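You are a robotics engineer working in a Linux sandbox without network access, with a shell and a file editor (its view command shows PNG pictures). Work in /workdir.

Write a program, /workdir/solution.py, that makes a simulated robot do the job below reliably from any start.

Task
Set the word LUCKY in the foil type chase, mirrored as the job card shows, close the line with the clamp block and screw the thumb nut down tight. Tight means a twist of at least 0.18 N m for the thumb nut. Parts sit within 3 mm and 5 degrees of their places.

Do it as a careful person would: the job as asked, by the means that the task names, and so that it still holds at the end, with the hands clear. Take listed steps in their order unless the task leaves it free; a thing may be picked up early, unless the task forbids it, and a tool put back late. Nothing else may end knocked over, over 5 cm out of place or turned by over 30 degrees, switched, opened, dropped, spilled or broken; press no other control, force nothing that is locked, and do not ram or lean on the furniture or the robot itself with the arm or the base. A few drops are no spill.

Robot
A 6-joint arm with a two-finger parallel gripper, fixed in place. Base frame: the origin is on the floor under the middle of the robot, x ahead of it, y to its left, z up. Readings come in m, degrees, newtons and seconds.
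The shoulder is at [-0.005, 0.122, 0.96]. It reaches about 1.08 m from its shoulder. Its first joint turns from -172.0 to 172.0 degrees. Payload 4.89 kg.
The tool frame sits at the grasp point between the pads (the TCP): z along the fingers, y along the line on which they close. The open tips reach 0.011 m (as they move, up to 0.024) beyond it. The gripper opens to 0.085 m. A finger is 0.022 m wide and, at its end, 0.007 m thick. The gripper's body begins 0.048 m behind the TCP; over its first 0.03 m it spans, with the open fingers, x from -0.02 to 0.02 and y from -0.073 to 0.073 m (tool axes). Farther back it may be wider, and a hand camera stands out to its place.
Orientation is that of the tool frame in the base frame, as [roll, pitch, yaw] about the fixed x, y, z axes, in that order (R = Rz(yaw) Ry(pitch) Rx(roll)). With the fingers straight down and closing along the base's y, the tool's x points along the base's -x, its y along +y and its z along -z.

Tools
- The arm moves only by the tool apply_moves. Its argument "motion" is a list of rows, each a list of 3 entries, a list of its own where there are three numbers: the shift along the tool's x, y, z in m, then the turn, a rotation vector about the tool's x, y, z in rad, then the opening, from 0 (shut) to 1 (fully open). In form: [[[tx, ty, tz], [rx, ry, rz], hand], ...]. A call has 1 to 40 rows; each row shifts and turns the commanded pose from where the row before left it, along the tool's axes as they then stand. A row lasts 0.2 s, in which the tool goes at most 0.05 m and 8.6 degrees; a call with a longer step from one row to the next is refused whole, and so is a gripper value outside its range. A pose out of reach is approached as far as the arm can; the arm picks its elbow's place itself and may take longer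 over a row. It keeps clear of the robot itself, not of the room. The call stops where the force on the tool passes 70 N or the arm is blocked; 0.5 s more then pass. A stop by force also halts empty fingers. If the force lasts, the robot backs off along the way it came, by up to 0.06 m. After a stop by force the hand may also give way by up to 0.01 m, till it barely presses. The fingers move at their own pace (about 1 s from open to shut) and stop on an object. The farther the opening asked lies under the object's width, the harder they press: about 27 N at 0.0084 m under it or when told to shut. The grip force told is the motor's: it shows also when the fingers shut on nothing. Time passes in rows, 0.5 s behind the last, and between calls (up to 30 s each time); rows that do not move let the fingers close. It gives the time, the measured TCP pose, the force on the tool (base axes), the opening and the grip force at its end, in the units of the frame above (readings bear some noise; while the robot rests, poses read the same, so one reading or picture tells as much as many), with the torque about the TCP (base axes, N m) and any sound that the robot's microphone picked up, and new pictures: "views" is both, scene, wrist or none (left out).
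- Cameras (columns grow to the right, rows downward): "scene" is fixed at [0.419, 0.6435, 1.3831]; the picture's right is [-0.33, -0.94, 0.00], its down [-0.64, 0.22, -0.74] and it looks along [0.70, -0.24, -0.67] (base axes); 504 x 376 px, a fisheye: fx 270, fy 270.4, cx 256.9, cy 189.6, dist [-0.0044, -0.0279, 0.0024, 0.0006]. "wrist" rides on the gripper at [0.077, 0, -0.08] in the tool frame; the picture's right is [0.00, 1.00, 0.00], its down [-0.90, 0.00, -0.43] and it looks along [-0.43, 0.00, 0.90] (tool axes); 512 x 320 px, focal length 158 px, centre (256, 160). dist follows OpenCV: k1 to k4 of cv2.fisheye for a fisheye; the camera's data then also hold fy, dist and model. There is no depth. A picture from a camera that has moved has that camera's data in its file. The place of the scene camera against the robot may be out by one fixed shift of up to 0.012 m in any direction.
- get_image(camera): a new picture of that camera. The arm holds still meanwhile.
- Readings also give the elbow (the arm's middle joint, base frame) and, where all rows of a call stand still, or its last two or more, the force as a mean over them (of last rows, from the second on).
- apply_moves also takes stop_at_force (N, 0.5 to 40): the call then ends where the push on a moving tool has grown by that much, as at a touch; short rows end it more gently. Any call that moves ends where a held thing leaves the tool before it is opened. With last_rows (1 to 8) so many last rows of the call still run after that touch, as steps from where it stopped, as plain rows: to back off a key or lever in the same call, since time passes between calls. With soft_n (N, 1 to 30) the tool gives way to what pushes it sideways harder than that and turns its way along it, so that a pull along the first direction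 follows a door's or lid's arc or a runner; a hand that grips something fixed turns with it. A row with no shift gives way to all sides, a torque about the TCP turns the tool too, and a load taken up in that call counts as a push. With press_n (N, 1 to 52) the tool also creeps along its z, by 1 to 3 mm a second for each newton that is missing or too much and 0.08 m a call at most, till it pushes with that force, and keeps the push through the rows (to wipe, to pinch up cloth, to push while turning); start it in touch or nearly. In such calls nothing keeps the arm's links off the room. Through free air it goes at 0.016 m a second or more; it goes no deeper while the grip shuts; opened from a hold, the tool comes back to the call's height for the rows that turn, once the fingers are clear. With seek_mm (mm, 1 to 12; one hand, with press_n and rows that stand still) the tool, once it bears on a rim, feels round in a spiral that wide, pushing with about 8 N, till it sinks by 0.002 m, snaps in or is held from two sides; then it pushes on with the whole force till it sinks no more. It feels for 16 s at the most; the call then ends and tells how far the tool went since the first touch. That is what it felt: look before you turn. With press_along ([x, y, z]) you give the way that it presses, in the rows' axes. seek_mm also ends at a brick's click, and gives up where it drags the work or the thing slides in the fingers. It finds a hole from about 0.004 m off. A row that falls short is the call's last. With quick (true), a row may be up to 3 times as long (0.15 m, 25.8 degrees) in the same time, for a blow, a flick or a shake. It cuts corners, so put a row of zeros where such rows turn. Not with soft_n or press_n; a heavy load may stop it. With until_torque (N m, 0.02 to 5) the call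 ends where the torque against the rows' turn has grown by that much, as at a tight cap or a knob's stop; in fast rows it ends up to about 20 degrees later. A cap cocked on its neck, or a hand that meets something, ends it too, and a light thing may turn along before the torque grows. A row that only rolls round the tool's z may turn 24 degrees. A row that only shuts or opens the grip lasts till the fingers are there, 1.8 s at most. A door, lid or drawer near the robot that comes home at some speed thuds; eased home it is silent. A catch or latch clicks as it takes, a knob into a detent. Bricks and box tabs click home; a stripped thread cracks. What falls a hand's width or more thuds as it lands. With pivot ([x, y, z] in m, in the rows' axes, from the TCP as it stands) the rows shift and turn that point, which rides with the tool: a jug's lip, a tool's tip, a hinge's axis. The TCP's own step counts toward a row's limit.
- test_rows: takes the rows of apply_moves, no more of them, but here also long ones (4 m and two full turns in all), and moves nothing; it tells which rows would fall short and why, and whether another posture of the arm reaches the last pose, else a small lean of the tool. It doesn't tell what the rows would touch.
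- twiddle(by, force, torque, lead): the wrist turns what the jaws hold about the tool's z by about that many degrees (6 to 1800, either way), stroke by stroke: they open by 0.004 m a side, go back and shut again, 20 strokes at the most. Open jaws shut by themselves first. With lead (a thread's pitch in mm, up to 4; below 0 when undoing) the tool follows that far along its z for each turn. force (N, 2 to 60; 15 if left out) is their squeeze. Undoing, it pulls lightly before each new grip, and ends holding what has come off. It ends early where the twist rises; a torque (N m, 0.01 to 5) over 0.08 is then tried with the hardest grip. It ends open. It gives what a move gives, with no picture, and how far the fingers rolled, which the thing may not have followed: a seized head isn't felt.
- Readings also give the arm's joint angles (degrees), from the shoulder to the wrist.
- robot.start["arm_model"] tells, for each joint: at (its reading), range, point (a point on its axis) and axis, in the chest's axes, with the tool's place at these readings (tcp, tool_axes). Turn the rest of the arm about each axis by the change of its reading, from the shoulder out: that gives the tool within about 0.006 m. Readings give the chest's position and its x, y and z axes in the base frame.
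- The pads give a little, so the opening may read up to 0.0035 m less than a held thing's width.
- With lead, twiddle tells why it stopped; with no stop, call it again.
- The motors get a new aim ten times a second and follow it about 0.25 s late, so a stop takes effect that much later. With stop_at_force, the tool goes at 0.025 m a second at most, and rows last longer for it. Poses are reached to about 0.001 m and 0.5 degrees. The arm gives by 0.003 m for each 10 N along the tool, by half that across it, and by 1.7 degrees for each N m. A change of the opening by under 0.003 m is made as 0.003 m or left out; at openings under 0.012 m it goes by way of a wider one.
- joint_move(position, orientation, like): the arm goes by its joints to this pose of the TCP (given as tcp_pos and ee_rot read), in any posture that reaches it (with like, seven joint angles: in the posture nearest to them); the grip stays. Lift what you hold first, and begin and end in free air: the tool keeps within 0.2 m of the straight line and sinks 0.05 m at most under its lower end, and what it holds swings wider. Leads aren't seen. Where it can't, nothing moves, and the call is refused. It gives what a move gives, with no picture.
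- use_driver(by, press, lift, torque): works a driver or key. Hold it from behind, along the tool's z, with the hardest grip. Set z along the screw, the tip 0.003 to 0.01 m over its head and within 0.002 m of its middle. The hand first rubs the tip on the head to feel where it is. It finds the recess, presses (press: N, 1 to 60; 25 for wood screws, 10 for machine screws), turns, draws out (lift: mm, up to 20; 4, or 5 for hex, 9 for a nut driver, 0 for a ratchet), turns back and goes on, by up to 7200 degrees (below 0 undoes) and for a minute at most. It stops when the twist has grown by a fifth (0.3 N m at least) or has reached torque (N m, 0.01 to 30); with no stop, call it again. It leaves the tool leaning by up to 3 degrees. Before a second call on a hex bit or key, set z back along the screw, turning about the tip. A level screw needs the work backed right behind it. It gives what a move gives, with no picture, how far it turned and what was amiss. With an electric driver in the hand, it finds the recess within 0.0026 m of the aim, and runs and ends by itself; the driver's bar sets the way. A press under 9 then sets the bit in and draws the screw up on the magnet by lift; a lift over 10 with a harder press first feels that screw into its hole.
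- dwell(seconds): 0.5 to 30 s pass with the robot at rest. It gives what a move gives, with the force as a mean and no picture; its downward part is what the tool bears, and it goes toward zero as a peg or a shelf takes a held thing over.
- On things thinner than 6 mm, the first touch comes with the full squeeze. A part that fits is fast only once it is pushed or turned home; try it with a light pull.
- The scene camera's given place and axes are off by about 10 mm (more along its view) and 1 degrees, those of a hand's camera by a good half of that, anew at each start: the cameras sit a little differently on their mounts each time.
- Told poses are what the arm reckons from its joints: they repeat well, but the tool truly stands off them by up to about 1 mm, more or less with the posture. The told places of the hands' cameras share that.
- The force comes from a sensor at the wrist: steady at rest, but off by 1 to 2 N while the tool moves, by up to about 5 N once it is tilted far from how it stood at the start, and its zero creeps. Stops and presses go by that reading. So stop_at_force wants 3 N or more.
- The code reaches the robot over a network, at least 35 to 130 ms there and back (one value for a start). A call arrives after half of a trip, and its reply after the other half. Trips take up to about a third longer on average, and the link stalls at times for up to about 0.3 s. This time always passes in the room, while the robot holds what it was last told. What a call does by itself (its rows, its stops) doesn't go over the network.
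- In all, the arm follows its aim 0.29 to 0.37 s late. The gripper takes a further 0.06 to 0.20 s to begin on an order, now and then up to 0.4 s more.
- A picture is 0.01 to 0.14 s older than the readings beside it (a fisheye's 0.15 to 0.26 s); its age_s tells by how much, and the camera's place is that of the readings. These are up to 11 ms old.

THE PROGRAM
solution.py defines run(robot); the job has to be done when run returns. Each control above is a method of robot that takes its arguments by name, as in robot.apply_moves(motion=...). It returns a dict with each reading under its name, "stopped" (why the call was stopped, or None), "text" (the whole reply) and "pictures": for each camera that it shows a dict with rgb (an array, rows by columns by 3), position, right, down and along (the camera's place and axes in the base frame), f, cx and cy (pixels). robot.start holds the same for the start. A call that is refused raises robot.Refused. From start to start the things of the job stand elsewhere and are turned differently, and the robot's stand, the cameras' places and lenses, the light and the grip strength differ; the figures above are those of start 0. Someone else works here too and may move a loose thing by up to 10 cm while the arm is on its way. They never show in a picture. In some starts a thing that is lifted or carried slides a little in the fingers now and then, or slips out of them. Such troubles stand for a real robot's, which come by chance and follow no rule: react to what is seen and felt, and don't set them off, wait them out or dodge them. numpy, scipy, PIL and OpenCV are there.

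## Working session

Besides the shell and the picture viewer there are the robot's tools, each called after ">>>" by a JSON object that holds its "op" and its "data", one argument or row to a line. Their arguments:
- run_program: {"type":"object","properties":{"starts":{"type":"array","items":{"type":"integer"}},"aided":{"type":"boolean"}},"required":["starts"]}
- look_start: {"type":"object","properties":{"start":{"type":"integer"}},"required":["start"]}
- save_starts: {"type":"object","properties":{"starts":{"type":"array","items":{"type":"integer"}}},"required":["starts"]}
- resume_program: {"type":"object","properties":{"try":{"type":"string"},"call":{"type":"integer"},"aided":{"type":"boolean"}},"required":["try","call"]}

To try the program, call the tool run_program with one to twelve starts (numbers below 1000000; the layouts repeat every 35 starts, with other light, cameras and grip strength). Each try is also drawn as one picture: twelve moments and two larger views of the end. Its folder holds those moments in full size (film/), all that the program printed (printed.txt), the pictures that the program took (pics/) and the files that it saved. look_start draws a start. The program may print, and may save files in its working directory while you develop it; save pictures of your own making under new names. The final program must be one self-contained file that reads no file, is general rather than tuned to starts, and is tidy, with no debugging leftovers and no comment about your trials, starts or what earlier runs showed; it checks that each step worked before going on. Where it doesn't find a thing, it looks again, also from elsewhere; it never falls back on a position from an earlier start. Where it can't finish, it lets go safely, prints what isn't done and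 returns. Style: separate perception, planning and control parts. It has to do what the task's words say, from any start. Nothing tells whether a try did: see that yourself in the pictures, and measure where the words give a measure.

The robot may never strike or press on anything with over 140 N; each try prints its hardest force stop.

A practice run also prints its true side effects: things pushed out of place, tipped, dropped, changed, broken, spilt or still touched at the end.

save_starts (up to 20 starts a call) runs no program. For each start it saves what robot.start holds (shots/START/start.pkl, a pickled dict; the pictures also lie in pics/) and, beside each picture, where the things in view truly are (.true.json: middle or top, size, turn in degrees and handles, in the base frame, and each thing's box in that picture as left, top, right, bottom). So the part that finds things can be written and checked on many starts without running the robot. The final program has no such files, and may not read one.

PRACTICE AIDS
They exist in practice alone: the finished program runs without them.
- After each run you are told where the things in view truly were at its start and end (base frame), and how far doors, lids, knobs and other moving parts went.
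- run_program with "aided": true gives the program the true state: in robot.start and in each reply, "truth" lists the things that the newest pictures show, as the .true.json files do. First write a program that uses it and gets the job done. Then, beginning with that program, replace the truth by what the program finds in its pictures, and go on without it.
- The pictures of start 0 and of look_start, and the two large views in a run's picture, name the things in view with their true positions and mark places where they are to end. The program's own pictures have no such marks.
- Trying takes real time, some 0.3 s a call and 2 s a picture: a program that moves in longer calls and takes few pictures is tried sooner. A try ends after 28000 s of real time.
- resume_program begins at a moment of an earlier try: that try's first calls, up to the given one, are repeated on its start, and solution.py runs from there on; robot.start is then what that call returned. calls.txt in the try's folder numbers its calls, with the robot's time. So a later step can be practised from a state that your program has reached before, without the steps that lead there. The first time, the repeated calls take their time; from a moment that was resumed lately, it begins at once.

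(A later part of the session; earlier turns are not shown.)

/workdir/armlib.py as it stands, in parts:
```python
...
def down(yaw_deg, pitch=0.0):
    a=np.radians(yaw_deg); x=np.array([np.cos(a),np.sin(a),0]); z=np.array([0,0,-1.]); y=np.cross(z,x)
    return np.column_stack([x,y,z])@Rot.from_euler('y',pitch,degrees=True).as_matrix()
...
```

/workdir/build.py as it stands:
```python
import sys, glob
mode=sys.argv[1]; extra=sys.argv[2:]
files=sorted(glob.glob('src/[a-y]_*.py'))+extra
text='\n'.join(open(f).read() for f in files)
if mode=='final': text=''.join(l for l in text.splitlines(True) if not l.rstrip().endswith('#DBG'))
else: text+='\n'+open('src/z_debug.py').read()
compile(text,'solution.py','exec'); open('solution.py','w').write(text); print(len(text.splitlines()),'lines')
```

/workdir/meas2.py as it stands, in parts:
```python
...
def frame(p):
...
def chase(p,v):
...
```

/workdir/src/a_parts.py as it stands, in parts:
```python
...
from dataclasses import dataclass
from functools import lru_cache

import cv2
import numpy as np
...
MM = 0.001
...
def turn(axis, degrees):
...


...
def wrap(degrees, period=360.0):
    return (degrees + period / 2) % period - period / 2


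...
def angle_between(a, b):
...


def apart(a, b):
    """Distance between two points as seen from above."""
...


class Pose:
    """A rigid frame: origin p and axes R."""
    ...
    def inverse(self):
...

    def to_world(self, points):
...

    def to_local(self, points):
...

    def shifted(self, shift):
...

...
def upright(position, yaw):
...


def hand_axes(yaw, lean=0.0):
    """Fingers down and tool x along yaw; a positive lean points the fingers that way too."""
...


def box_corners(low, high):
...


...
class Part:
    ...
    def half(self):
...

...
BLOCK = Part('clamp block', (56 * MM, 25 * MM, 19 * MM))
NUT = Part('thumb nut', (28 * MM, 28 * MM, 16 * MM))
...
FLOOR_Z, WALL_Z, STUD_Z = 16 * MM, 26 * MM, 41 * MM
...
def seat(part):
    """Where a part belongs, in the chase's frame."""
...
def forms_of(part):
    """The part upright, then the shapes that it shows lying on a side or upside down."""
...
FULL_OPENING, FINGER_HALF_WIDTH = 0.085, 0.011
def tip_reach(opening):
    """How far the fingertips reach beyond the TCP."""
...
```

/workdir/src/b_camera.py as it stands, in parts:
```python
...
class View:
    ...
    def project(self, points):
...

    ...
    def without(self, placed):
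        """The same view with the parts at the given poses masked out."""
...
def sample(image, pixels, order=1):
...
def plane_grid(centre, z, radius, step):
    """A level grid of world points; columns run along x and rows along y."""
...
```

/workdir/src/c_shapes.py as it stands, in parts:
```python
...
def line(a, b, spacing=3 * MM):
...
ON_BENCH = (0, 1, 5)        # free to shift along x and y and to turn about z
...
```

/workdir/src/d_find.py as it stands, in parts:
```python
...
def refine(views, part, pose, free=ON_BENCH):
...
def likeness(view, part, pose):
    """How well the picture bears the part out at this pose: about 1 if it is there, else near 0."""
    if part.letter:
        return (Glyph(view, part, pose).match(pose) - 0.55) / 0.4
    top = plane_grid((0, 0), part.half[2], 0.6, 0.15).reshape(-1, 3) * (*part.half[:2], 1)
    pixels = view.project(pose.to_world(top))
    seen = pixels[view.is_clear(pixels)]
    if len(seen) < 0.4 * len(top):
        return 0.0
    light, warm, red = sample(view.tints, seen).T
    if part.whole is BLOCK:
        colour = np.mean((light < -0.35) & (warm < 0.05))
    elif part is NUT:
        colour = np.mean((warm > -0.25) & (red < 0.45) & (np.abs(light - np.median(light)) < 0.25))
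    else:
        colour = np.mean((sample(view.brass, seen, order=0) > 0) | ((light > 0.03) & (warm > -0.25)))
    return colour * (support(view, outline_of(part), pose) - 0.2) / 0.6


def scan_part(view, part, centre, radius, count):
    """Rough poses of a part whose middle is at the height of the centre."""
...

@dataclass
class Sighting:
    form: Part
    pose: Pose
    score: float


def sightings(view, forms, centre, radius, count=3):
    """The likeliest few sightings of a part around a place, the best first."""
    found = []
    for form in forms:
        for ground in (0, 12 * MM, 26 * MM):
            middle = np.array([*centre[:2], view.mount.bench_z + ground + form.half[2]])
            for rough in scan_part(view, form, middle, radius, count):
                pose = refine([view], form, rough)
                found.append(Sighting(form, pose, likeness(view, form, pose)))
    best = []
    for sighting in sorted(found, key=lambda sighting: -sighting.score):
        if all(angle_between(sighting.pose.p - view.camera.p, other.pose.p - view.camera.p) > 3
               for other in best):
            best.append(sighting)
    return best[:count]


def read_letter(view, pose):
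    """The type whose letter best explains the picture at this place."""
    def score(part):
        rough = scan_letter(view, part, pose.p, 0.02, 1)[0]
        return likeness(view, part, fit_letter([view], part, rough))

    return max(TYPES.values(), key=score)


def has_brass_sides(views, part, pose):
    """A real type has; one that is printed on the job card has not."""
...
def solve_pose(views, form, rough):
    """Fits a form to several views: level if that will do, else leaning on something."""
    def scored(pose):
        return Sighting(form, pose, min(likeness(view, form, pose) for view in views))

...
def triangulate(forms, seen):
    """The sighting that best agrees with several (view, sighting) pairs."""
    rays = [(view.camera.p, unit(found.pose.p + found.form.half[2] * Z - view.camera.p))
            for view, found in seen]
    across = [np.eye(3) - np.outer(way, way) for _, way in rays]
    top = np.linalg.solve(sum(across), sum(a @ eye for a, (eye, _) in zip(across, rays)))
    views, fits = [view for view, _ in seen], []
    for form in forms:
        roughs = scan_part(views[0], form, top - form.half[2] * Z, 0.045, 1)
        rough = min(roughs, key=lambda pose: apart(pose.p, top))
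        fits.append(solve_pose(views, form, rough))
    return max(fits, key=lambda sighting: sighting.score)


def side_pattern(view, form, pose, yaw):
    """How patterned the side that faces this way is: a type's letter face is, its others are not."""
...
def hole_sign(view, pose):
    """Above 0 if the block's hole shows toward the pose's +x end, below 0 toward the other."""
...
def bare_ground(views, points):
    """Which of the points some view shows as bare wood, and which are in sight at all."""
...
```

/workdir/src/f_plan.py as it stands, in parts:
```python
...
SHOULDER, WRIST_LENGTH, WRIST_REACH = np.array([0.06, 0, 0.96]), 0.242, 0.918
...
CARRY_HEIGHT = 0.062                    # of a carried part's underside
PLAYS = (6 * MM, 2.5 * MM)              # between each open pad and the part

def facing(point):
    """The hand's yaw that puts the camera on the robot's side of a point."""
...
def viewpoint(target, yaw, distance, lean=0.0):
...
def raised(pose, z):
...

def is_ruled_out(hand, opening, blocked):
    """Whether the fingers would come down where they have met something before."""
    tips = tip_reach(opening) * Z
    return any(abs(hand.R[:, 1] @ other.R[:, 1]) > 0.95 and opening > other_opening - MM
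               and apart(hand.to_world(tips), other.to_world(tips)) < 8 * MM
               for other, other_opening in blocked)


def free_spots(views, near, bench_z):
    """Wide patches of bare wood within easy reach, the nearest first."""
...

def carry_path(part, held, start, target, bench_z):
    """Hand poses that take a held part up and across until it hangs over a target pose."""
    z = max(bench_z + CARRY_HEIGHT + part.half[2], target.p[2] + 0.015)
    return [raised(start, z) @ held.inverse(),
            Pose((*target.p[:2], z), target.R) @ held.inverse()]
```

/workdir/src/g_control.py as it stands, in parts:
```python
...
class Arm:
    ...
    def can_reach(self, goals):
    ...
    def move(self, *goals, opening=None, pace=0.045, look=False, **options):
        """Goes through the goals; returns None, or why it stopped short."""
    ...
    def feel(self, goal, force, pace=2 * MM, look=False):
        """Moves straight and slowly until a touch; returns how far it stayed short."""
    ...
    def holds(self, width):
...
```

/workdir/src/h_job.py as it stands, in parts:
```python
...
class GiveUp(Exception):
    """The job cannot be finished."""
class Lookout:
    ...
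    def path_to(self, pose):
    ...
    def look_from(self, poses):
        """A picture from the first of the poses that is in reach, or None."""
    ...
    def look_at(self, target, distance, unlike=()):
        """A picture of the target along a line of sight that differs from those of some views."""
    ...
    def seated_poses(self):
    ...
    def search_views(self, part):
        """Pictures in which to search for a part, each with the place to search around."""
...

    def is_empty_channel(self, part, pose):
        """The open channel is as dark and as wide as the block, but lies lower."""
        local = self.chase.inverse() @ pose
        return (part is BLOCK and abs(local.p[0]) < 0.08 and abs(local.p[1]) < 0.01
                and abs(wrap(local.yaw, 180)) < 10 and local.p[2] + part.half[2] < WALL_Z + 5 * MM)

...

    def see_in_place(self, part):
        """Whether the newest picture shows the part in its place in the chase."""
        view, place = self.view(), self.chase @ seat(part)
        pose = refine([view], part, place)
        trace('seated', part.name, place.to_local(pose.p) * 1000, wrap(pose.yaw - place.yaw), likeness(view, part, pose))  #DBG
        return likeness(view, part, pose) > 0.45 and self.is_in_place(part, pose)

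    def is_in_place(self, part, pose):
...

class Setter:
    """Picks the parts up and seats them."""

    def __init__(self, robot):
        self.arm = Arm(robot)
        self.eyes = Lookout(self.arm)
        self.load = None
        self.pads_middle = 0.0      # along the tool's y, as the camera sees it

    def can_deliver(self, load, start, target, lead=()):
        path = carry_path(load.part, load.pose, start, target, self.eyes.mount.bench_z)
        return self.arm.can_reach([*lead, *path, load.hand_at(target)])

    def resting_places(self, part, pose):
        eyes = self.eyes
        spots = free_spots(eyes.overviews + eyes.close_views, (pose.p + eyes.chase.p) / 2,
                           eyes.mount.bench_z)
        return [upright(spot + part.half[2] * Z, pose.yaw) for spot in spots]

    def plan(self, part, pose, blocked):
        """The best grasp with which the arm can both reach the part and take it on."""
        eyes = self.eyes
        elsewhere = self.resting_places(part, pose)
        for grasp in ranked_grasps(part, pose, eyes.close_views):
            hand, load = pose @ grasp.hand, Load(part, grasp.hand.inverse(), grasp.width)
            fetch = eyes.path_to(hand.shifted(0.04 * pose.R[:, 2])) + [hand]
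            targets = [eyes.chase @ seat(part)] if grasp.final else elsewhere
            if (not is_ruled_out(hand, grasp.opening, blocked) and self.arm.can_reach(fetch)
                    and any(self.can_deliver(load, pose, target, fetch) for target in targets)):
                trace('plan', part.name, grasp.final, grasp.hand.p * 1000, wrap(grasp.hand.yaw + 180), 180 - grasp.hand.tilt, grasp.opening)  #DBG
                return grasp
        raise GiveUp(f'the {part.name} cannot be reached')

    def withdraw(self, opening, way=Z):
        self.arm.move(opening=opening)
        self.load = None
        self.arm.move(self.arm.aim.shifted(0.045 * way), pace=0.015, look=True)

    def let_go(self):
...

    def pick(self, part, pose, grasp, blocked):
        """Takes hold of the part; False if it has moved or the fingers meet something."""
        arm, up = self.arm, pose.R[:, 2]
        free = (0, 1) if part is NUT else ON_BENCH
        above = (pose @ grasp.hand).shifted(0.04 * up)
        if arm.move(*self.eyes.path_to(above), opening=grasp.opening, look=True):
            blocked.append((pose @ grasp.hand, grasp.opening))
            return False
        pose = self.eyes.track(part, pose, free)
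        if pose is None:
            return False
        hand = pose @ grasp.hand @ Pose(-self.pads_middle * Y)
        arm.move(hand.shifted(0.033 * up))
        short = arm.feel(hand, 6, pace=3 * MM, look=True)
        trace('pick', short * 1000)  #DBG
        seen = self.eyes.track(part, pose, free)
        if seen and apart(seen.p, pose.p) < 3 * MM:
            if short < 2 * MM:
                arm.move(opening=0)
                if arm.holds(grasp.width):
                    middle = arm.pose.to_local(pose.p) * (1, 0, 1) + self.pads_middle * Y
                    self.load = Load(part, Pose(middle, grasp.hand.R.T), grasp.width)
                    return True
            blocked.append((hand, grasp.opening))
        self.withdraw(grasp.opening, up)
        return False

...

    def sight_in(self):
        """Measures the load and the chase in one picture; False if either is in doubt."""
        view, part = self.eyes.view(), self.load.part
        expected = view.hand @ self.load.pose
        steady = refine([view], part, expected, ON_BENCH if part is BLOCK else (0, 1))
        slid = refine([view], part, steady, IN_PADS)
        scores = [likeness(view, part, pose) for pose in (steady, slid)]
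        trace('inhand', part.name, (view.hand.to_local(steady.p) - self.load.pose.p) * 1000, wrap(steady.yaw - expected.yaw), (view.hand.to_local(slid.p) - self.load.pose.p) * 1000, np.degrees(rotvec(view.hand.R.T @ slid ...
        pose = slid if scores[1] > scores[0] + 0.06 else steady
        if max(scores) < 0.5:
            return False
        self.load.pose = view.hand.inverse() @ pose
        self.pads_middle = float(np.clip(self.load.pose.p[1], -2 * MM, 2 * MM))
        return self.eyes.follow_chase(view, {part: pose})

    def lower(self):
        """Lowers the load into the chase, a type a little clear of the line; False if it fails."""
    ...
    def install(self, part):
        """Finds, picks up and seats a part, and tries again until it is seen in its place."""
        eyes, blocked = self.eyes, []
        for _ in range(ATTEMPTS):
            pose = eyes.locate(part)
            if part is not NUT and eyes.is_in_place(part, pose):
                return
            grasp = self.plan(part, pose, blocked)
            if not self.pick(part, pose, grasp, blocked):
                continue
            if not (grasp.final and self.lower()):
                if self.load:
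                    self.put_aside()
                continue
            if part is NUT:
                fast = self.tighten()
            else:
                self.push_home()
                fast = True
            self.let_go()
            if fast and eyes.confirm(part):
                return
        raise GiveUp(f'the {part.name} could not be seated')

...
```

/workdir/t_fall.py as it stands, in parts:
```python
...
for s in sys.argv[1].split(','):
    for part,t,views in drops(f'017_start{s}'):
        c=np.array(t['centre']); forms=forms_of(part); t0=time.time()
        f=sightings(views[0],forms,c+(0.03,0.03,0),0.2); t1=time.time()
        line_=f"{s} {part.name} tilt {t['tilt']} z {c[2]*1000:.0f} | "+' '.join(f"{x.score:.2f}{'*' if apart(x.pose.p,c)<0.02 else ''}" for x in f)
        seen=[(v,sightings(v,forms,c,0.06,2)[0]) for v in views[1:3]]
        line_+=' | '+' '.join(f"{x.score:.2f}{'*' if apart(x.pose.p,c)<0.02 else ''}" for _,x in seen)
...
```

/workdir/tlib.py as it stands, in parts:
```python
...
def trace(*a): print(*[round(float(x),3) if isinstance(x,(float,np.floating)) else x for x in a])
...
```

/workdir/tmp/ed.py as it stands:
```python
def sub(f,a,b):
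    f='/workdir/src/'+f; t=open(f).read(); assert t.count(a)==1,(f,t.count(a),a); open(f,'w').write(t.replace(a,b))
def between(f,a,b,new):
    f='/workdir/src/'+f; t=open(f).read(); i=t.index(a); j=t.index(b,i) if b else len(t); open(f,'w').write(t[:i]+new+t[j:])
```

View /workdir/tmp/m.png

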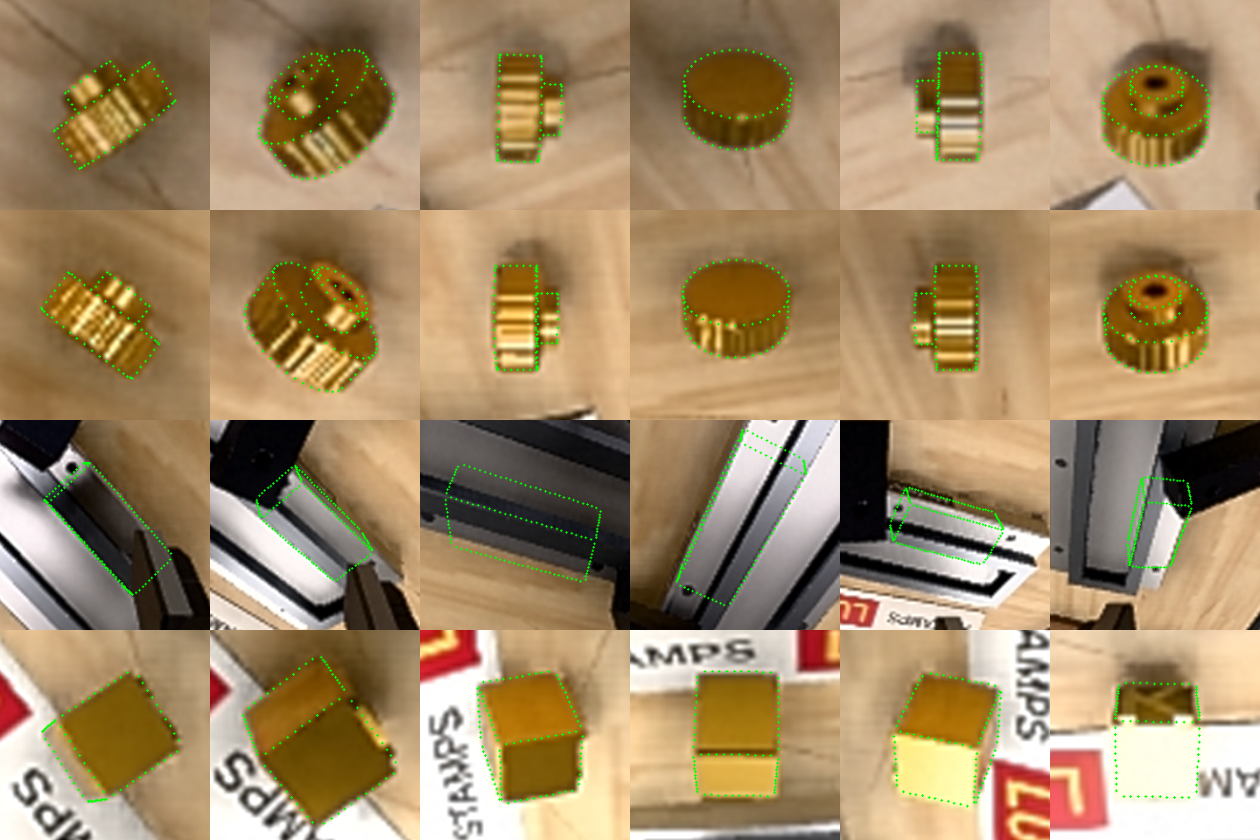

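```bash
cd /workdir && python - <<'E'
import sys; sys.path.insert(0,'tmp')
from ed import *
sub('d_find.py','''    top = plane_grid((0, 0), part.half[2], 0.6, 0.15).reshape(-1, 3) * (*part.half[:2], 1)
    pixels = view.project(pose.to_world(top))
''','''    on_rim = part.whole is NUT and not part.is_round
    top = plane_grid((0, 0), 0 if on_rim else 1, 0.6, 0.15).reshape(-1, 3) * part.half
    pixels = view.project(pose.to_world(top))
''')
sub('d_find.py','''        colour = np.mean((sample(view.brass, seen, order=0) > 0) | ((light > 0.03) & (warm > -0.25)))
''','''        gleam = (light > 0.03) & (warm > -0.25)
        colour = min(1.0, 1.25 * np.mean(gleam | (sample(view.brass, seen, order=0) > 0)))
''')
between('d_find.py','def sightings','def read_letter','''def is_sunk_in(chase, form, pose):
    """Whether a part at this pose would be inside the chase's metal: then it is a likeness only."""
    points = box_corners(4.5 * MM - form.half, form.half - 4.5 * MM)
    points = np.vstack([points * (share, 1, 1) for share in (1, 0.3)])
    x, y, z = chase.to_local(pose.to_world(points * (0.7 if form.whole is NUT else 1))).T
    in_plate = (np.abs(x) < 94 * MM) & (np.abs(y) < 36 * MM) & (z < FLOOR_Z)
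    in_wall = (np.abs(x) < 85 * MM) & (np.abs(np.abs(y) - 18 * MM) < 4 * MM) & (z < WALL_Z)
    return bool(np.any(in_plate | in_wall))


def sightings(view, forms, centre, radius, chase, count=3):
    """The likeliest few sightings of a part around a place, the best first."""
    found = []
    for form in forms:
        for ground in (0, 13 * MM, 26 * MM):
            middle = np.array([*centre[:2], view.mount.bench_z + ground + form.half[2]])
            for rough in scan_part(view, form, middle, radius, count):
                pose = refine([view], form, rough)
                if not is_sunk_in(chase, form, pose):
                    found.append(Sighting(form, pose, likeness(view, form, pose)))
    best = []
    for sighting in sorted(found, key=lambda sighting: -sighting.score):
        if all(angle_between(sighting.pose.p - view.camera.p, other.pose.p - view.camera.p) > 3
               for other in best):
            best.append(sighting)
    return best[:count]


''')
sub('d_find.py','min(likeness(view, form, pose) for view in views))','np.mean([likeness(view, form, pose) for view in views]))')
sub('d_find.py','''    score: float
''','''    score: float
    tip_yaws: tuple = ()        # fallen: the ways, in its own frame, that are to be turned upward
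''')
sub('d_find.py','''        fits.append(solve_pose(views, form, rough))
    return max(fits, key=lambda sighting: sighting.score)
''','''        fits.append(solve_pose(views, form, rough))
        if form.letter and fits[0].score > 0.9:
            break
    return max(fits, key=lambda sighting: sighting.score)
''')

# ---------------------------------------------------------------- planning
between('f_plan.py','@dataclass\nclass Grasp','def is_ruled_out','''SEAT, MOVE, TIP = 'seat', 'move', 'tip'     # what a grasp is good for


@dataclass
class Grasp:
    """The hand's pose in the part's frame, and the part's width between the pads."""
    hand: Pose
    width: float
    opening: float
    use: str

    def footprint(self, ground):
        """Points under the open fingers, in the part's frame."""
        edge = self.opening / 2
        x, y = np.meshgrid(np.linspace(-1, 1, 7) * FINGER_HALF_WIDTH, edge + np.arange(0, 9, 2) * MM)
        points = np.column_stack([x.ravel(), y.ravel(), np.full(x.size, tip_reach(self.width))])
        points = self.hand.to_world(np.vstack([points, points * (1, -1, 1)]))
        return points * (1, 1, 0) + ground * Z


def pinch(form, yaw, lean, shift, play, use):
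    """A grasp with the pads over the part's upper half, shifted along the part's x."""
    axes = hand_axes(yaw, lean)
    width = form.size[1] if yaw % 180 == 0 or form.is_round else form.size[0]
    depth = 10.8 * MM
    if form is BLOCK and use == SEAT:
        depth = 7 * MM
    elif form.fallen_from:
        depth = {90: 21 * MM, 180: 14 * MM}[form.tipped] if form.whole is NUT else 14 * MM
    tips = np.array([shift, 0, form.half[2] - depth + FINGER_HALF_WIDTH * abs(axes[2, 0])])
    if form.whole is NUT and form.tipped == 180:
        tips += np.sign(axes[2, 0]) * 5 * MM * axes[:, 0] * (1, 1, 0)
    return Grasp(Pose(tips - axes[:, 2] * tip_reach(width), axes), width, width + 2 * play, use)


def seating_grasps(part):
    """A type's head side is left free of the pads, so that it can be slid up to the line."""
    if part is NUT:
        yield from (pinch(part, yaw, 0, 0, play, SEAT) for play in PLAYS for yaw in range(0, 360, 30))
        return
    for lean, play, yaw in product((0, -10, 10, -18, 18, -25, 25), PLAYS, (0, 180)):
        if part is BLOCK:
            yield from (pinch(part, yaw, lean, shift, play, SEAT) for shift in (0, 10 * MM, -10 * MM))
        else:
            overhang = max(0.0, hand_axes(yaw, lean)[0, 2]) * 10 * MM
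            yield pinch(part, yaw, lean, 12.5 * MM - part.half[0] + overhang, play, SEAT)


def moving_grasps(form):
    """Grasps that only serve to bring the part to a handier place."""
    yaws = range(0, 360, 30) if form.is_round else (0, 180, 90, 270)
    for lean, play, yaw in product((0, -15, 15, -25, 25, 35, 45, 55), PLAYS, yaws):
        ends = (0, 16 * MM, -16 * MM) if form is BLOCK and yaw % 180 == 0 else (0,)
        yield from (pinch(form, yaw, lean, shift, play, MOVE) for shift in ends)


def tipping_grasps(form, yaws):
    """Grasps that lean back, so that leaning forward turns the side under the camera upward."""
    leans = (-24,) if form.is_round else (-24, -15, -8)
    return (pinch(form, yaw, lean, 0, play, TIP) for lean, play, yaw in product(leans, PLAYS, yaws))


def within_arms_length(hand):
    """A quick, generous test of the distance from shoulder to wrist."""
    wrist = hand.p - WRIST_LENGTH * hand.R[:, 2]
    return np.linalg.norm(wrist - SHOULDER) < WRIST_REACH


def is_handy(hand):
    """Within reach, with neither the camera nor a side of the gripper low over the bench."""
    camera_side, finger_side, pointing = hand.R[2]
    return (within_arms_length(hand) and camera_side > -0.45 and abs(finger_side) < 0.45
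            and pointing < -0.55)


def ranked_grasps(found, views):
    """Grasps in order of merit: those with bare bench under the fingers come first."""
    def clutter(grasp):
        bare, seen = bare_ground(views, pose.to_world(grasp.footprint(-form.half[2])))
        return np.mean(seen & ~bare)

    form, pose = found.form, found.pose
    if form.fallen_from:
        grasps = [*tipping_grasps(form, found.tip_yaws), *moving_grasps(form)]
    else:
        grasps = [*(seating_grasps(form) if pose.tilt < 5 else ()), *moving_grasps(form)]
    grasps = [grasp for grasp in grasps if is_handy(pose @ grasp.hand)]
    if pose.p[2] - form.half[2] > views[0].mount.bench_z + MM:
        return grasps
    views = [view.without({form: pose}) for view in views]
    shares = np.array([clutter(grasp) for grasp in grasps])
    return [grasps[k] for k in np.argsort(shares > shares.min(initial=1) + 0.1, kind='stable')]


''')
between('f_plan.py','def carry_path',None,'''@dataclass
class Load:
    """A part in the hand: its pose in the tool's frame and its width between the pads."""
    form: Part
    pose: Pose
    width: float

    def hand_at(self, target):
        return target @ self.pose.inverse()

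    def drop(self, pose):
        """How far the part reaches under its middle at a pose."""
        return float(np.abs(pose.R[2]) @ self.form.half)

    def path(self, start, target, bench_z):
        """Hand poses that take the part up and across until it hangs over a target pose."""
        z = max(bench_z + CARRY_HEIGHT + self.drop(target), target.p[2] + 0.015)
        return [self.hand_at(raised(start, z)), self.hand_at(Pose((*target.p[:2], z), target.R))]


def level_rests(load, spots, yaw):
    return [upright(spot + load.form.half[2] * Z, yaw) for spot in spots]


def tipped_rests(load, spots, views):
    """Poses on an edge from which the part falls over, with room behind for the leaning hand."""
    rests = []
    for spot, side in product(spots[:4], (145, -145, 100, -100, 50, -50)):
        yaw = facing(spot) + side
        pose = Pose(spot, hand_axes(yaw, TIPPING_LEAN) @ load.pose.R)
        behind = upright(spot, yaw).to_world(plane_grid((-0.08, 0), 0, 0.07, 0.01))
        rests.append((bare_ground(views, behind)[0].mean(), pose.shifted(load.drop(pose) * Z)))
    return [pose for _, pose in sorted(rests, key=lambda rest: -min(rest[0], 0.95))][:8]
''')
sub('f_plan.py','PLAYS = (6 * MM, 2.5 * MM) ','TIPPING_LEAN = 56\nPLAYS = (6 * MM, 2.5 * MM) ')
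sub('a_parts.py','from functools import lru_cache\n','from functools import lru_cache\nfrom itertools import product\n')

# ---------------------------------------------------------------- job
between('h_job.py','    def is_empty_channel','    def see_in_place','''    def sightings(self, view, forms, place, radius):
        if forms[0] is BLOCK:
            view = view.without(self.seated_poses())
        found = sightings(view, forms, place, radius, self.chase)
        trace('sightings', forms[0].name, [(s.pose.p.round(3) * 1000, s.form.tipped, round(float(s.score), 2)) for s in found])  #DBG
        return found

    def locate(self, part):
        """A sighting of the part from close by. Once approached, it may have fallen over."""
        forms = forms_of(part) if part in self.last_place else [part]
        misses = []
        for view, place in self.search_views(part):
            candidates = self.sightings(view, forms, place, 0.3) if view else []
            for rough in sorted(candidates, key=lambda s: 2 * apart(s.pose.p, place) - s.score):
                tries = sum(apart(rough.pose.p, miss) < 0.025 for miss in misses)
                if rough.score > 0.35 and tries < (2 if rough.score > 0.97 else 1):
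                    found = self.close_in(forms, rough.pose.p)
                    if found:
                        self.last_place[part] = found.pose.p
                        return found
                    misses.append(rough.pose.p)
        raise GiveUp(f'the {part.name} was not found')

    def close_in(self, forms, place):
        """Looks from one side after another until the pictures agree on the part."""
        views, seen = [], []
        while len(views) - len(seen) < 2 and len(seen) < 4:
            view = self.look_at(place, 0.16, views[-3:])
            if view is None:
                return None
            views.append(view)
            found = max(self.sightings(view, forms, place, 0.14), default=None,
                        key=lambda sighting: sighting.score - 3 * apart(sighting.pose.p, place))
            if not found or found.score < 0.3 or (
                    found.form.letter and read_letter(view, found.pose) is not found.form):
                continue
            if apart(found.pose.p, place) > 0.025:
                seen = []
            place = found.pose.p
            seen.append((view, found))
            if len(seen) > 1:
                found = triangulate(forms, seen)
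                if found.score < 0.3 or is_sunk_in(self.chase, found.form, found.pose):
                    return None
                self.close_views = [view for view, _ in seen]
                if found.score > {2: 0.85, 3: 0.68, 4: 0.55}[len(seen)] and self.orient(found):
                    return found
        return None

    def orient(self, found):
        """Settles which way round the part lies; False if the pictures leave it open."""
        form = found.form
        if form is BLOCK:
            sign = sum(hole_sign(view, found.pose) for view in self.close_views)
            trace('hole', sign)  #DBG
            found.pose = found.pose @ upright((0, 0, 0), 180 * (sign < 0))
            return abs(sign) > 0.2
        if form.fallen_from is NUT:
            found.tip_yaws = range(0, 360, 30) if form.is_round else (0,)
        elif form.fallen_from is BLOCK:
            found.tip_yaws = (0, 180)
        elif form.fallen_from:
            found.tip_yaws = self.letter_sides(form, found.pose)
        return True

    def letter_sides(self, form, pose):
        """The sides of a fallen type on which its letter may be, from a look at each."""
        patterns = {}
        for yaw in range(0, 360, 90):
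            view = self.look_from(viewpoint(pose.p, pose.yaw + yaw, distance, lean)
                                  for distance, lean in ((0.2, -28), (0.19, -15)))
            if view:
                patterns[yaw] = side_pattern(view, form, pose, yaw)
        trace('sides', patterns)  #DBG
        if max(patterns.values(), default=0) > 0.13:
            return (max(patterns, key=patterns.get),)
        return [yaw for yaw in range(0, 360, 90) if yaw not in patterns] or list(patterns)

    def track(self, form, expected):
        """The part's pose near where it is expected in the newest picture, or None."""
        view = self.view()
        pose = refine([view], form, expected, (0, 1) if form.is_round else ON_BENCH)
        score = likeness(view, form, pose)
        trace('track', form.name, expected.to_local(pose.p) * 1000, wrap(pose.yaw - expected.yaw), score)  #DBG
        return pose if score > (0.3 if form.fallen_from else 0.5) else None

''')
between('h_job.py','@dataclass\nclass Load','class Setter','')
between('h_job.py','    def can_deliver','    def withdraw','''    def can_deliver(self, load, start, target, lead=()):
        path = [*load.path(start, target, self.eyes.mount.bench_z), load.hand_at(target)]
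        return all(map(within_arms_length, path)) and self.arm.can_reach([*lead, *path])

    def targets(self, load, pose, use):
        """Where a part that is taken up at a pose may be put down."""
        eyes = self.eyes
        if use == SEAT:
            return [eyes.chase @ seat(load.form)]
        views = eyes.overviews + eyes.close_views
        spots = free_spots(views, (pose.p + eyes.chase.p) / 2, eyes.mount.bench_z)
        return tipped_rests(load, spots, views) if use == TIP else level_rests(load, spots, pose.yaw)

    def plan(self, found, blocked):
        """The best grasp with which the arm can both reach the part and take it on."""
        form, pose = found.form, found.pose
        for grasp in ranked_grasps(found, self.eyes.close_views):
            hand, load = pose @ grasp.hand, Load(form, grasp.hand.inverse(), grasp.width)
            fetch = self.eyes.path_to(hand.shifted(0.04 * pose.R[:, 2])) + [hand]
            if (not is_ruled_out(hand, grasp.opening, blocked) and self.arm.can_reach(fetch)
                    and any(self.can_deliver(load, pose, target, fetch)
                            for target in self.targets(load, pose, grasp.use))):
                trace('plan', form.name, grasp.use, grasp.hand.p * 1000, wrap(grasp.hand.yaw + 180), np.degrees(np.arcsin(grasp.hand.R[2, 0])), grasp.opening)  #DBG
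                return grasp
        raise GiveUp(f'the {form.name} cannot be reached')

''')
between('h_job.py','    def pick(','    def sight_in','''    def pick(self, found, grasp):
        """Takes hold of the part; False if it has moved or the fingers meet something."""
        arm, up = self.arm, found.pose.R[:, 2]
        above = (found.pose @ grasp.hand).shifted(0.04 * up)
        if arm.move(*self.eyes.path_to(above), opening=grasp.opening, look=True):
            return False
        pose = self.eyes.track(found.form, found.pose)
        if pose is None:
            return False
        hand = pose @ grasp.hand @ Pose(-self.pads_middle * Y)
        arm.move(hand.shifted(0.033 * up))
        short = arm.feel(hand, 6, pace=3 * MM)
        trace('pick', short * 1000)  #DBG
        if short < 2 * MM:
            arm.move(opening=0)
            if abs(arm.reading['opening'] - grasp.width) < (5 if found.form.fallen_from else 3) * MM:
                middle = arm.pose.to_local(pose.p) * (1, 0, 1) + self.pads_middle * Y
                self.load = Load(found.form, Pose(middle, grasp.hand.R.T), arm.reading['opening'])
                return True
        self.withdraw(grasp.opening, up)
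        return False

    def still_holds(self):
        """False once the load has slipped out; it is then sought under the hand."""
        if self.load:
            self.eyes.last_place[self.load.form.whole] = (self.arm.pose @ self.load.pose).p
            if not self.arm.holds(self.load.width):
                trace('SLIPPED', self.load.form.name, self.arm.pose.p * 1000)  #DBG
                self.let_go()
        return self.load is not None

    def carry(self, target):
        """Takes the load over a target pose; False if it slipped out on the way."""
        arm, load = self.arm, self.load
        arm.move(*load.path(arm.aim @ load.pose, target, self.eyes.mount.bench_z), pace=0.025, look=True)
        return self.still_holds()

    def put_aside(self, use=MOVE):
        """Sets the load down on a bare patch of the bench, level or tipped over."""
        arm, load = self.arm, self.load
        for target in self.targets(load, arm.aim @ load.pose, use):
            if not self.can_deliver(load, arm.aim @ load.pose, target):
                continue
            if not self.carry(target):
                return
            short = arm.feel(load.hand_at(target).shifted(-6 * MM * Z), 5, pace=3 * MM)
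            trace('aside', use, target.p * 1000, short * 1000)  #DBG
            if not self.still_holds():
                return
            if short < 14 * MM:
                break
        else:
            arm.feel(arm.aim.shifted(-0.1 * Z), 5, pace=3 * MM)
        self.let_go()

''')
t=open('src/h_job.py').read().replace('load.part','load.form'); open('src/h_job.py','w').write(t)
sub('h_job.py','''            pose = eyes.locate(part)
            if part is not NUT and eyes.is_in_place(part, pose):
                return
            grasp = self.plan(part, pose, blocked)
            if not self.pick(part, pose, grasp, blocked):
                continue
            if not (grasp.final and self.lower()):
                if self.load:
                    self.put_aside()
                continue
''','''            found = eyes.locate(part)
            if found.form is part is not NUT and eyes.is_in_place(part, found.pose):
                return
            grasp = self.plan(found, blocked)
            if not self.pick(found, grasp):
                blocked.append((found.pose @ grasp.hand, grasp.opening))
                continue
            if not (grasp.use == SEAT and self.lower()):
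                if self.load:
                    self.put_aside(TIP if grasp.use == TIP else MOVE)
                continue
''')
E
sed -i 's/sightings(views\[0\],forms,c+(0.03,0.03,0),0.2)/sightings(views[0],forms,c+(0.03,0.03,0),0.2,ch)/; s/seen=\[(v,sightings(v,forms,c,0.06,2)\[0\]) for v in views\[1:3\]\]/seen=[(v,max(sightings(v,forms,c,0.14,ch),key=lambda x:x.score-3*apart(x.pose.p,c))) for v in views[1:3]]/; /letter_side/d; /if r.form.fallen_from and part.letter/d' t_fall.py
sed -i "s/^    for part,t,views in drops(f'017_start{s}'):/    a,_=replay(f'017_start{s}'); T=tru(a,8,'type chase'); ch=upright((*T['centre'][:2],0.85),T['yaw'])\n&/" t_fall.py
python t_fall.py 2,8,12 | cut -c1-160
```

```text
2 thumb nut tilt 0 z 858 | 1.01* 0.31 0.10 | 0.94* 0.98* | [28. 28. 16.] 0 err [-0.75 -1.5   0.1 ] tilt 0 sc 0.95 | t 4.3 5.8 1.0
2 letter Y tilt 0 z 862 | 1.07* 0.93 0.55 | 1.07* 1.05* | [22. 25. 23.] 0 err [-0.26 -1.2  -0.4 ] tilt 0 sc 1.06 | t 5.8 7.0 0.1
2 letter K tilt 105 z 865 | 0.80 0.38* 0.30 | 1.12* 0.51* | [21.4 21.  25. ] 90 err [ 0.37 -1.6  -0.77] tilt 16 sc 1.04 | t 5.8 6.7 1.7
2 letter C tilt 0 z 862 | 1.07* 0.70 0.59 | 1.06* 1.06* | [19. 25. 23.] 0 err [ 0.51 -1.51 -0.4 ] tilt 0 sc 1.04 | t 5.4 5.9 0.1
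2 letter U tilt 180 z 878 | 0.99* 0.80 0.60 | 1.08* 0.84* | [20. 25. 23.] 180 err [ 0.5  -1.59 -1.1 ] tilt 0 sc 0.96 | t 5.5 6.3 0.8
2 letter L tilt 90 z 858 | 0.96 0.89 0.80 | 1.13* 0.82* | [21.4 25.  17. ] 90 err [ 0.52 -1.77  0.6 ] tilt 0 sc 0.90 | t 4.6 5.0 1.1
8 thumb nut tilt 90 z 864 | 0.28 0.28* 0.23 | 0.70* 0.40* | [16. 28. 28.] 90 err [-0.15  1.89 -0.66] tilt 0 sc 0.65 | t 3.1 5.5 1.6
8 clamp block tilt 0 z 859 | 1.00* 0.48 0.45 | 1.03* 0.98* | [56. 25. 19.] 0 err [ 0.18  1.8  -0.16] tilt 0 sc 0.98 | t 3.2 4.3 0.7
8 letter Y tilt 90 z 861 | 0.67* 0.64 0.57 | 1.08* 0.81* | [21.4 25.  22. ] 90 err [-0.48  0.95 -0.66] tilt 0 sc 0.91 | t 5.3 5.0 1.7
8 letter K tilt 90 z 870 | 0.95* 0.39 0.35 | 0.68* 0.86* | [21.4 25.  21. ] 90 err [-0.57  0.32 -0.25] tilt 0 sc 0.75 | t 4.8 4.0 0.9
8 letter U tilt 90 z 863 | 0.85 0.84 0.78* | 1.04* 1.05 | [21.4 20.  25. ] 90 err [ 2.09  5.08 61.16] tilt 0 sc 0.09 | t 3.9 5.2 1.6
8 letter L tilt 90 z 884 | 0.95 0.91 0.91 | 0.90* 0.95* | [21.4 25.  17. ] 90 err [0.09 2.01 0.69] tilt 0 sc 0.93 | t 4.2 3.9 0.9
12 thumb nut tilt 90 z 864 | 0.37* 0.35 0.18 | 0.71* 0.47* | [16. 28. 28.] 90 err [ 0.49 -1.19 -0.01] tilt 0 sc 0.64 | t 2.8 4.1 1.1
12 clamp block tilt 33 z 873 | 0.64* 0.28 0.06 | 0.59* 0.21* | [56. 25. 19.] 0 err [ 1.09 -0.44 -0.84] tilt 32 sc 1.12 | t 2.2 2.7 0.6
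12 letter Y tilt 180 z 888 | 1.06* 0.93 0.55 | 1.03* 1.02* | [21.4 25.  22. ] 90 err [ 1.31 -1.08 -0.47] tilt 0 sc 1.01 | t 3.8 4.6 0.5
12 letter K tilt 90 z 860 | 1.03* 0.98 0.82 | 1.06* 0.92* | [21.4 25.  21. ] 90 err [ 0.41 -1.27  0.49] tilt 0 sc 0.85 | t 4.4 4.3 0.9
```

```bash
cd /workdir && python - <<'E'
import sys; sys.path.insert(0,'tmp')
from ed import *
sub('h_job.py','if rough.score > 0.35 and tries','if rough.score > (0.25 if len(forms) > 1 else 0.35) and tries')
sub('h_job.py','''            if not found or found.score < 0.3 or (
                    found.form.letter and read_letter(view, found.pose) is not found.form):
                continue
''','''            if not found or found.score < 0.3 or (
                    found.form.letter and read_letter(view, found.pose) is not found.form):
                if not seen or seen[-1][1].form.letter:
                    continue
                found = seen[-1][1]
''')
E
cat > tmp/x_drop2.py <<'E'
_dropped = set()
_lower = Setter.lower
def _drop_lower(s):
    arm, eyes, part = s.arm, s.eyes, s.load.form
    if part in _dropped or part.name[-1] not in _WHICH: return _lower(s)
    _dropped.add(part)
    rng = np.random.default_rng(int(abs(eyes.mount.error[0] * 1e8)) + len(_dropped))
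    pose = arm.aim @ s.load.pose; goal = eyes.chase @ seat(part)
    share = rng.uniform(0.1, 0.5) if part in (NUT, BLOCK) else min(1, rng.uniform(0.2, 1.25))
    place = pose.p + (goal.p - pose.p) * share
    if s.carry(upright(place, pose.yaw + wrap(goal.yaw - pose.yaw) * share)):
        held = arm.aim @ s.load.pose
        lean = rng.uniform(50, 70) if part is NUT else rng.uniform(30, 60)
        roll = rng.uniform(50, 60) * rng.choice([-1, 1]) if part is BLOCK else rng.uniform(-10, 10)
        if part is BLOCK: lean = 0
        tilted = Pose(held.p + (0.012 if part is BLOCK else -0.01) * Z, turn(arm.aim.R[:, 0], roll) @ turn(arm.aim.R[:, 1], lean) @ held.R)
        if arm.can_reach([s.load.hand_at(tilted)]): arm.move(s.load.hand_at(tilted))
        arm.move(opening=0.05); arm.move(opening=0); s.still_holds()
        trace('DROPPED', part.name, [t for t in arm.reading.get('truth', []) if t['name'].startswith(part.name.lower())])
    return False
Setter.lower = _drop_lower
E
echo "_WHICH = 'YCLkt'" > tmp/x_w.py; python build.py dev tmp/x_w.py tmp/x_drop2.py
```

```text
1642 lines
```

>>> {"op": "run_program", "data": {
  "starts": [8,12],
  "aided": true
}}

```text
start 8: the program ran to its end; ended at 760 s after 301 calls; force stops 0; side effects: none; picture: runs/018_start8/film.png
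truly, at the start (base frame, m): letter y type middle [0.657, -0.462, 0.872], turned 178.0 degrees; letter k type middle [0.767, -0.53, 0.872], turned 178.0 degrees; letter c type middle [0.769, -0.466, 0.872], turned 178.0 degrees; letter u type middle [0.659, -0.398, 0.872], turned 178.0 degrees; letter l type middle [0.655, -0.526, 0.872], turned 178.0 degrees; clamp block middle [0.247, -0.626, 0.859], turned -95.0 degrees; thumb nut middle [0.279, -0.452, 0.858], turned 15.0 degrees; type chase middle [0.455, -0.475, 0.87], turned 180.0 degrees; job card middle [0.47, -0.595, 0.875], turned -177.0 degrees; letter t type middle [0.711, -0.528, 0.872], turned 178.0 degrees; type board middle [0.713, -0.464, 0.855], turned 178.0 degrees; star bow middle [0.53, -0.71, 0.862], turned 0.0 degrees; letter v type middle [0.771, -0.402, 0.872], turned 178.0 degrees
truly, at the end (base frame, m): letter y type middle [0.526, -0.475, 0.878], turned 180.0 degrees; letter k type middle [0.504, -0.475, 0.878], turned -180.0 degrees; letter c type middle [0.421, -0.476, 0.879], turned -91.0 degrees; letter u type middle [0.659, -0.398, 0.872], turned 178.0 degrees; letter l type middle [0.655, -0.526, 0.872], turned 178.0 degrees; clamp block middle [0.247, -0.626, 0.859], turned -95.0 degrees; thumb nut middle [0.279, -0.452, 0.858], turned 15.0 degrees; type chase middle [0.455, -0.475, 0.87], turned 180.0 degrees; job card middle [0.47, -0.595, 0.875], turned -177.0 degrees; star bow middle [0.53, -0.71, 0.862], turned 0.0 degrees; letter t type middle [0.711, -0.528, 0.872], turned 178.0 degrees; type board middle [0.713, -0.464, 0.855], turned 178.0 degrees; letter v type middle [0.771, -0.402, 0.872], turned 178.0 degrees; gift box middle [0.3, -0.77, 0.878], turned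 180.0 degrees; star bow middle [0.53, -0.8, 0.862], turned 0.0 degrees; jewel case lid middle [0.68, -0.77, 0.889], turned to -0.0 degrees (shut 0.0, open 98.0)
truly, parts that move: jewel case lid turns from 0 (shut) to 98 (open) degrees: -0 at the start, -0 to -0 on the way, -0 at the end; ring case lid turns from 0 (shut) to 98 (open) degrees: -0 at the start, -0 to -0 on the way, -0 at the end
Not done: letter C, letter U, letter L, clamp block, thumb nut (the letter C cannot be reached).

start 12: the program ran to its end; ended at 995 s after 385 calls; force stops 0; side effects: none; picture: runs/018_start12/film.png
truly, at the start (base frame, m): letter y type middle [0.786, 0.154, 0.872], turned -145.0 degrees; letter k type middle [0.914, 0.167, 0.872], turned -145.0 degrees; letter c type middle [0.877, 0.219, 0.872], turned -145.0 degrees; letter u type middle [0.749, 0.207, 0.872], turned -145.0 degrees; letter l type middle [0.823, 0.102, 0.872], turned -145.0 degrees; clamp block middle [0.558, 0.069, 0.859], turned 29.0 degrees; thumb nut middle [0.525, -0.161, 0.858], turned 180.0 degrees; type chase middle [0.622, 0.021, 0.87], turned -135.0 degrees; job card middle [0.698, -0.075, 0.875], turned -132.0 degrees; star bow middle [0.841, -0.092, 0.862], turned 45.0 degrees; type board middle [0.832, 0.187, 0.855], turned -145.0 degrees; letter t type middle [0.869, 0.135, 0.872], turned -145.0 degrees; gift box middle [0.721, -0.297, 0.878], turned -135.0 degrees
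truly, at the end (base frame, m): letter y type middle [0.673, 0.071, 0.878], turned -135.0 degrees; letter k type middle [0.657, 0.056, 0.878], turned -135.0 degrees; letter c type middle [0.643, 0.042, 0.878], turned -135.0 degrees; letter u type middle [0.629, 0.028, 0.878], turned -135.0 degrees; letter l type middle [0.616, 0.015, 0.878], turned -135.0 degrees; clamp block middle [0.59, -0.011, 0.875], turned -135.0 degrees; thumb nut middle [0.581, -0.02, 0.893], turned 14.0 degrees; type chase middle [0.622, 0.021, 0.87], turned -135.0 degrees; job card middle [0.698, -0.075, 0.875], turned -132.0 degrees; star bow middle [0.841, -0.092, 0.862], turned 45.0 degrees; gift box middle [0.721, -0.297, 0.878], turned -135.0 degrees; type board middle [0.832, 0.187, 0.855], turned -145.0 degrees; star bow middle [0.905, -0.156, 0.862], turned 45.0 degrees; gift box lid middle [0.622, -0.396, 0.86], turned -135.0 degrees; letter v type middle [0.84, 0.271, 0.872], turned -145.0 degrees; jewel case lid middle [0.99, -0.028, 0.889], turned to -0.0 degrees (shut 0.0, open 98.0)
truly, parts that move: jewel case lid turns from 0 (shut) to 98 (open) degrees: -0 at the start, -0 to -0 on the way, -0 at the end; ring case lid turns from 0 (shut) to 98 (open) degrees: -0 at the start, -0 to -0 on the way, -0 at the end; ribbon winder reel table turns from 0 (shut) to 360 (open) degrees: 0 at the start, 0 to 0 on the way, 0 at the end
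Done: the word is set, the line closed and the nut tight.
```

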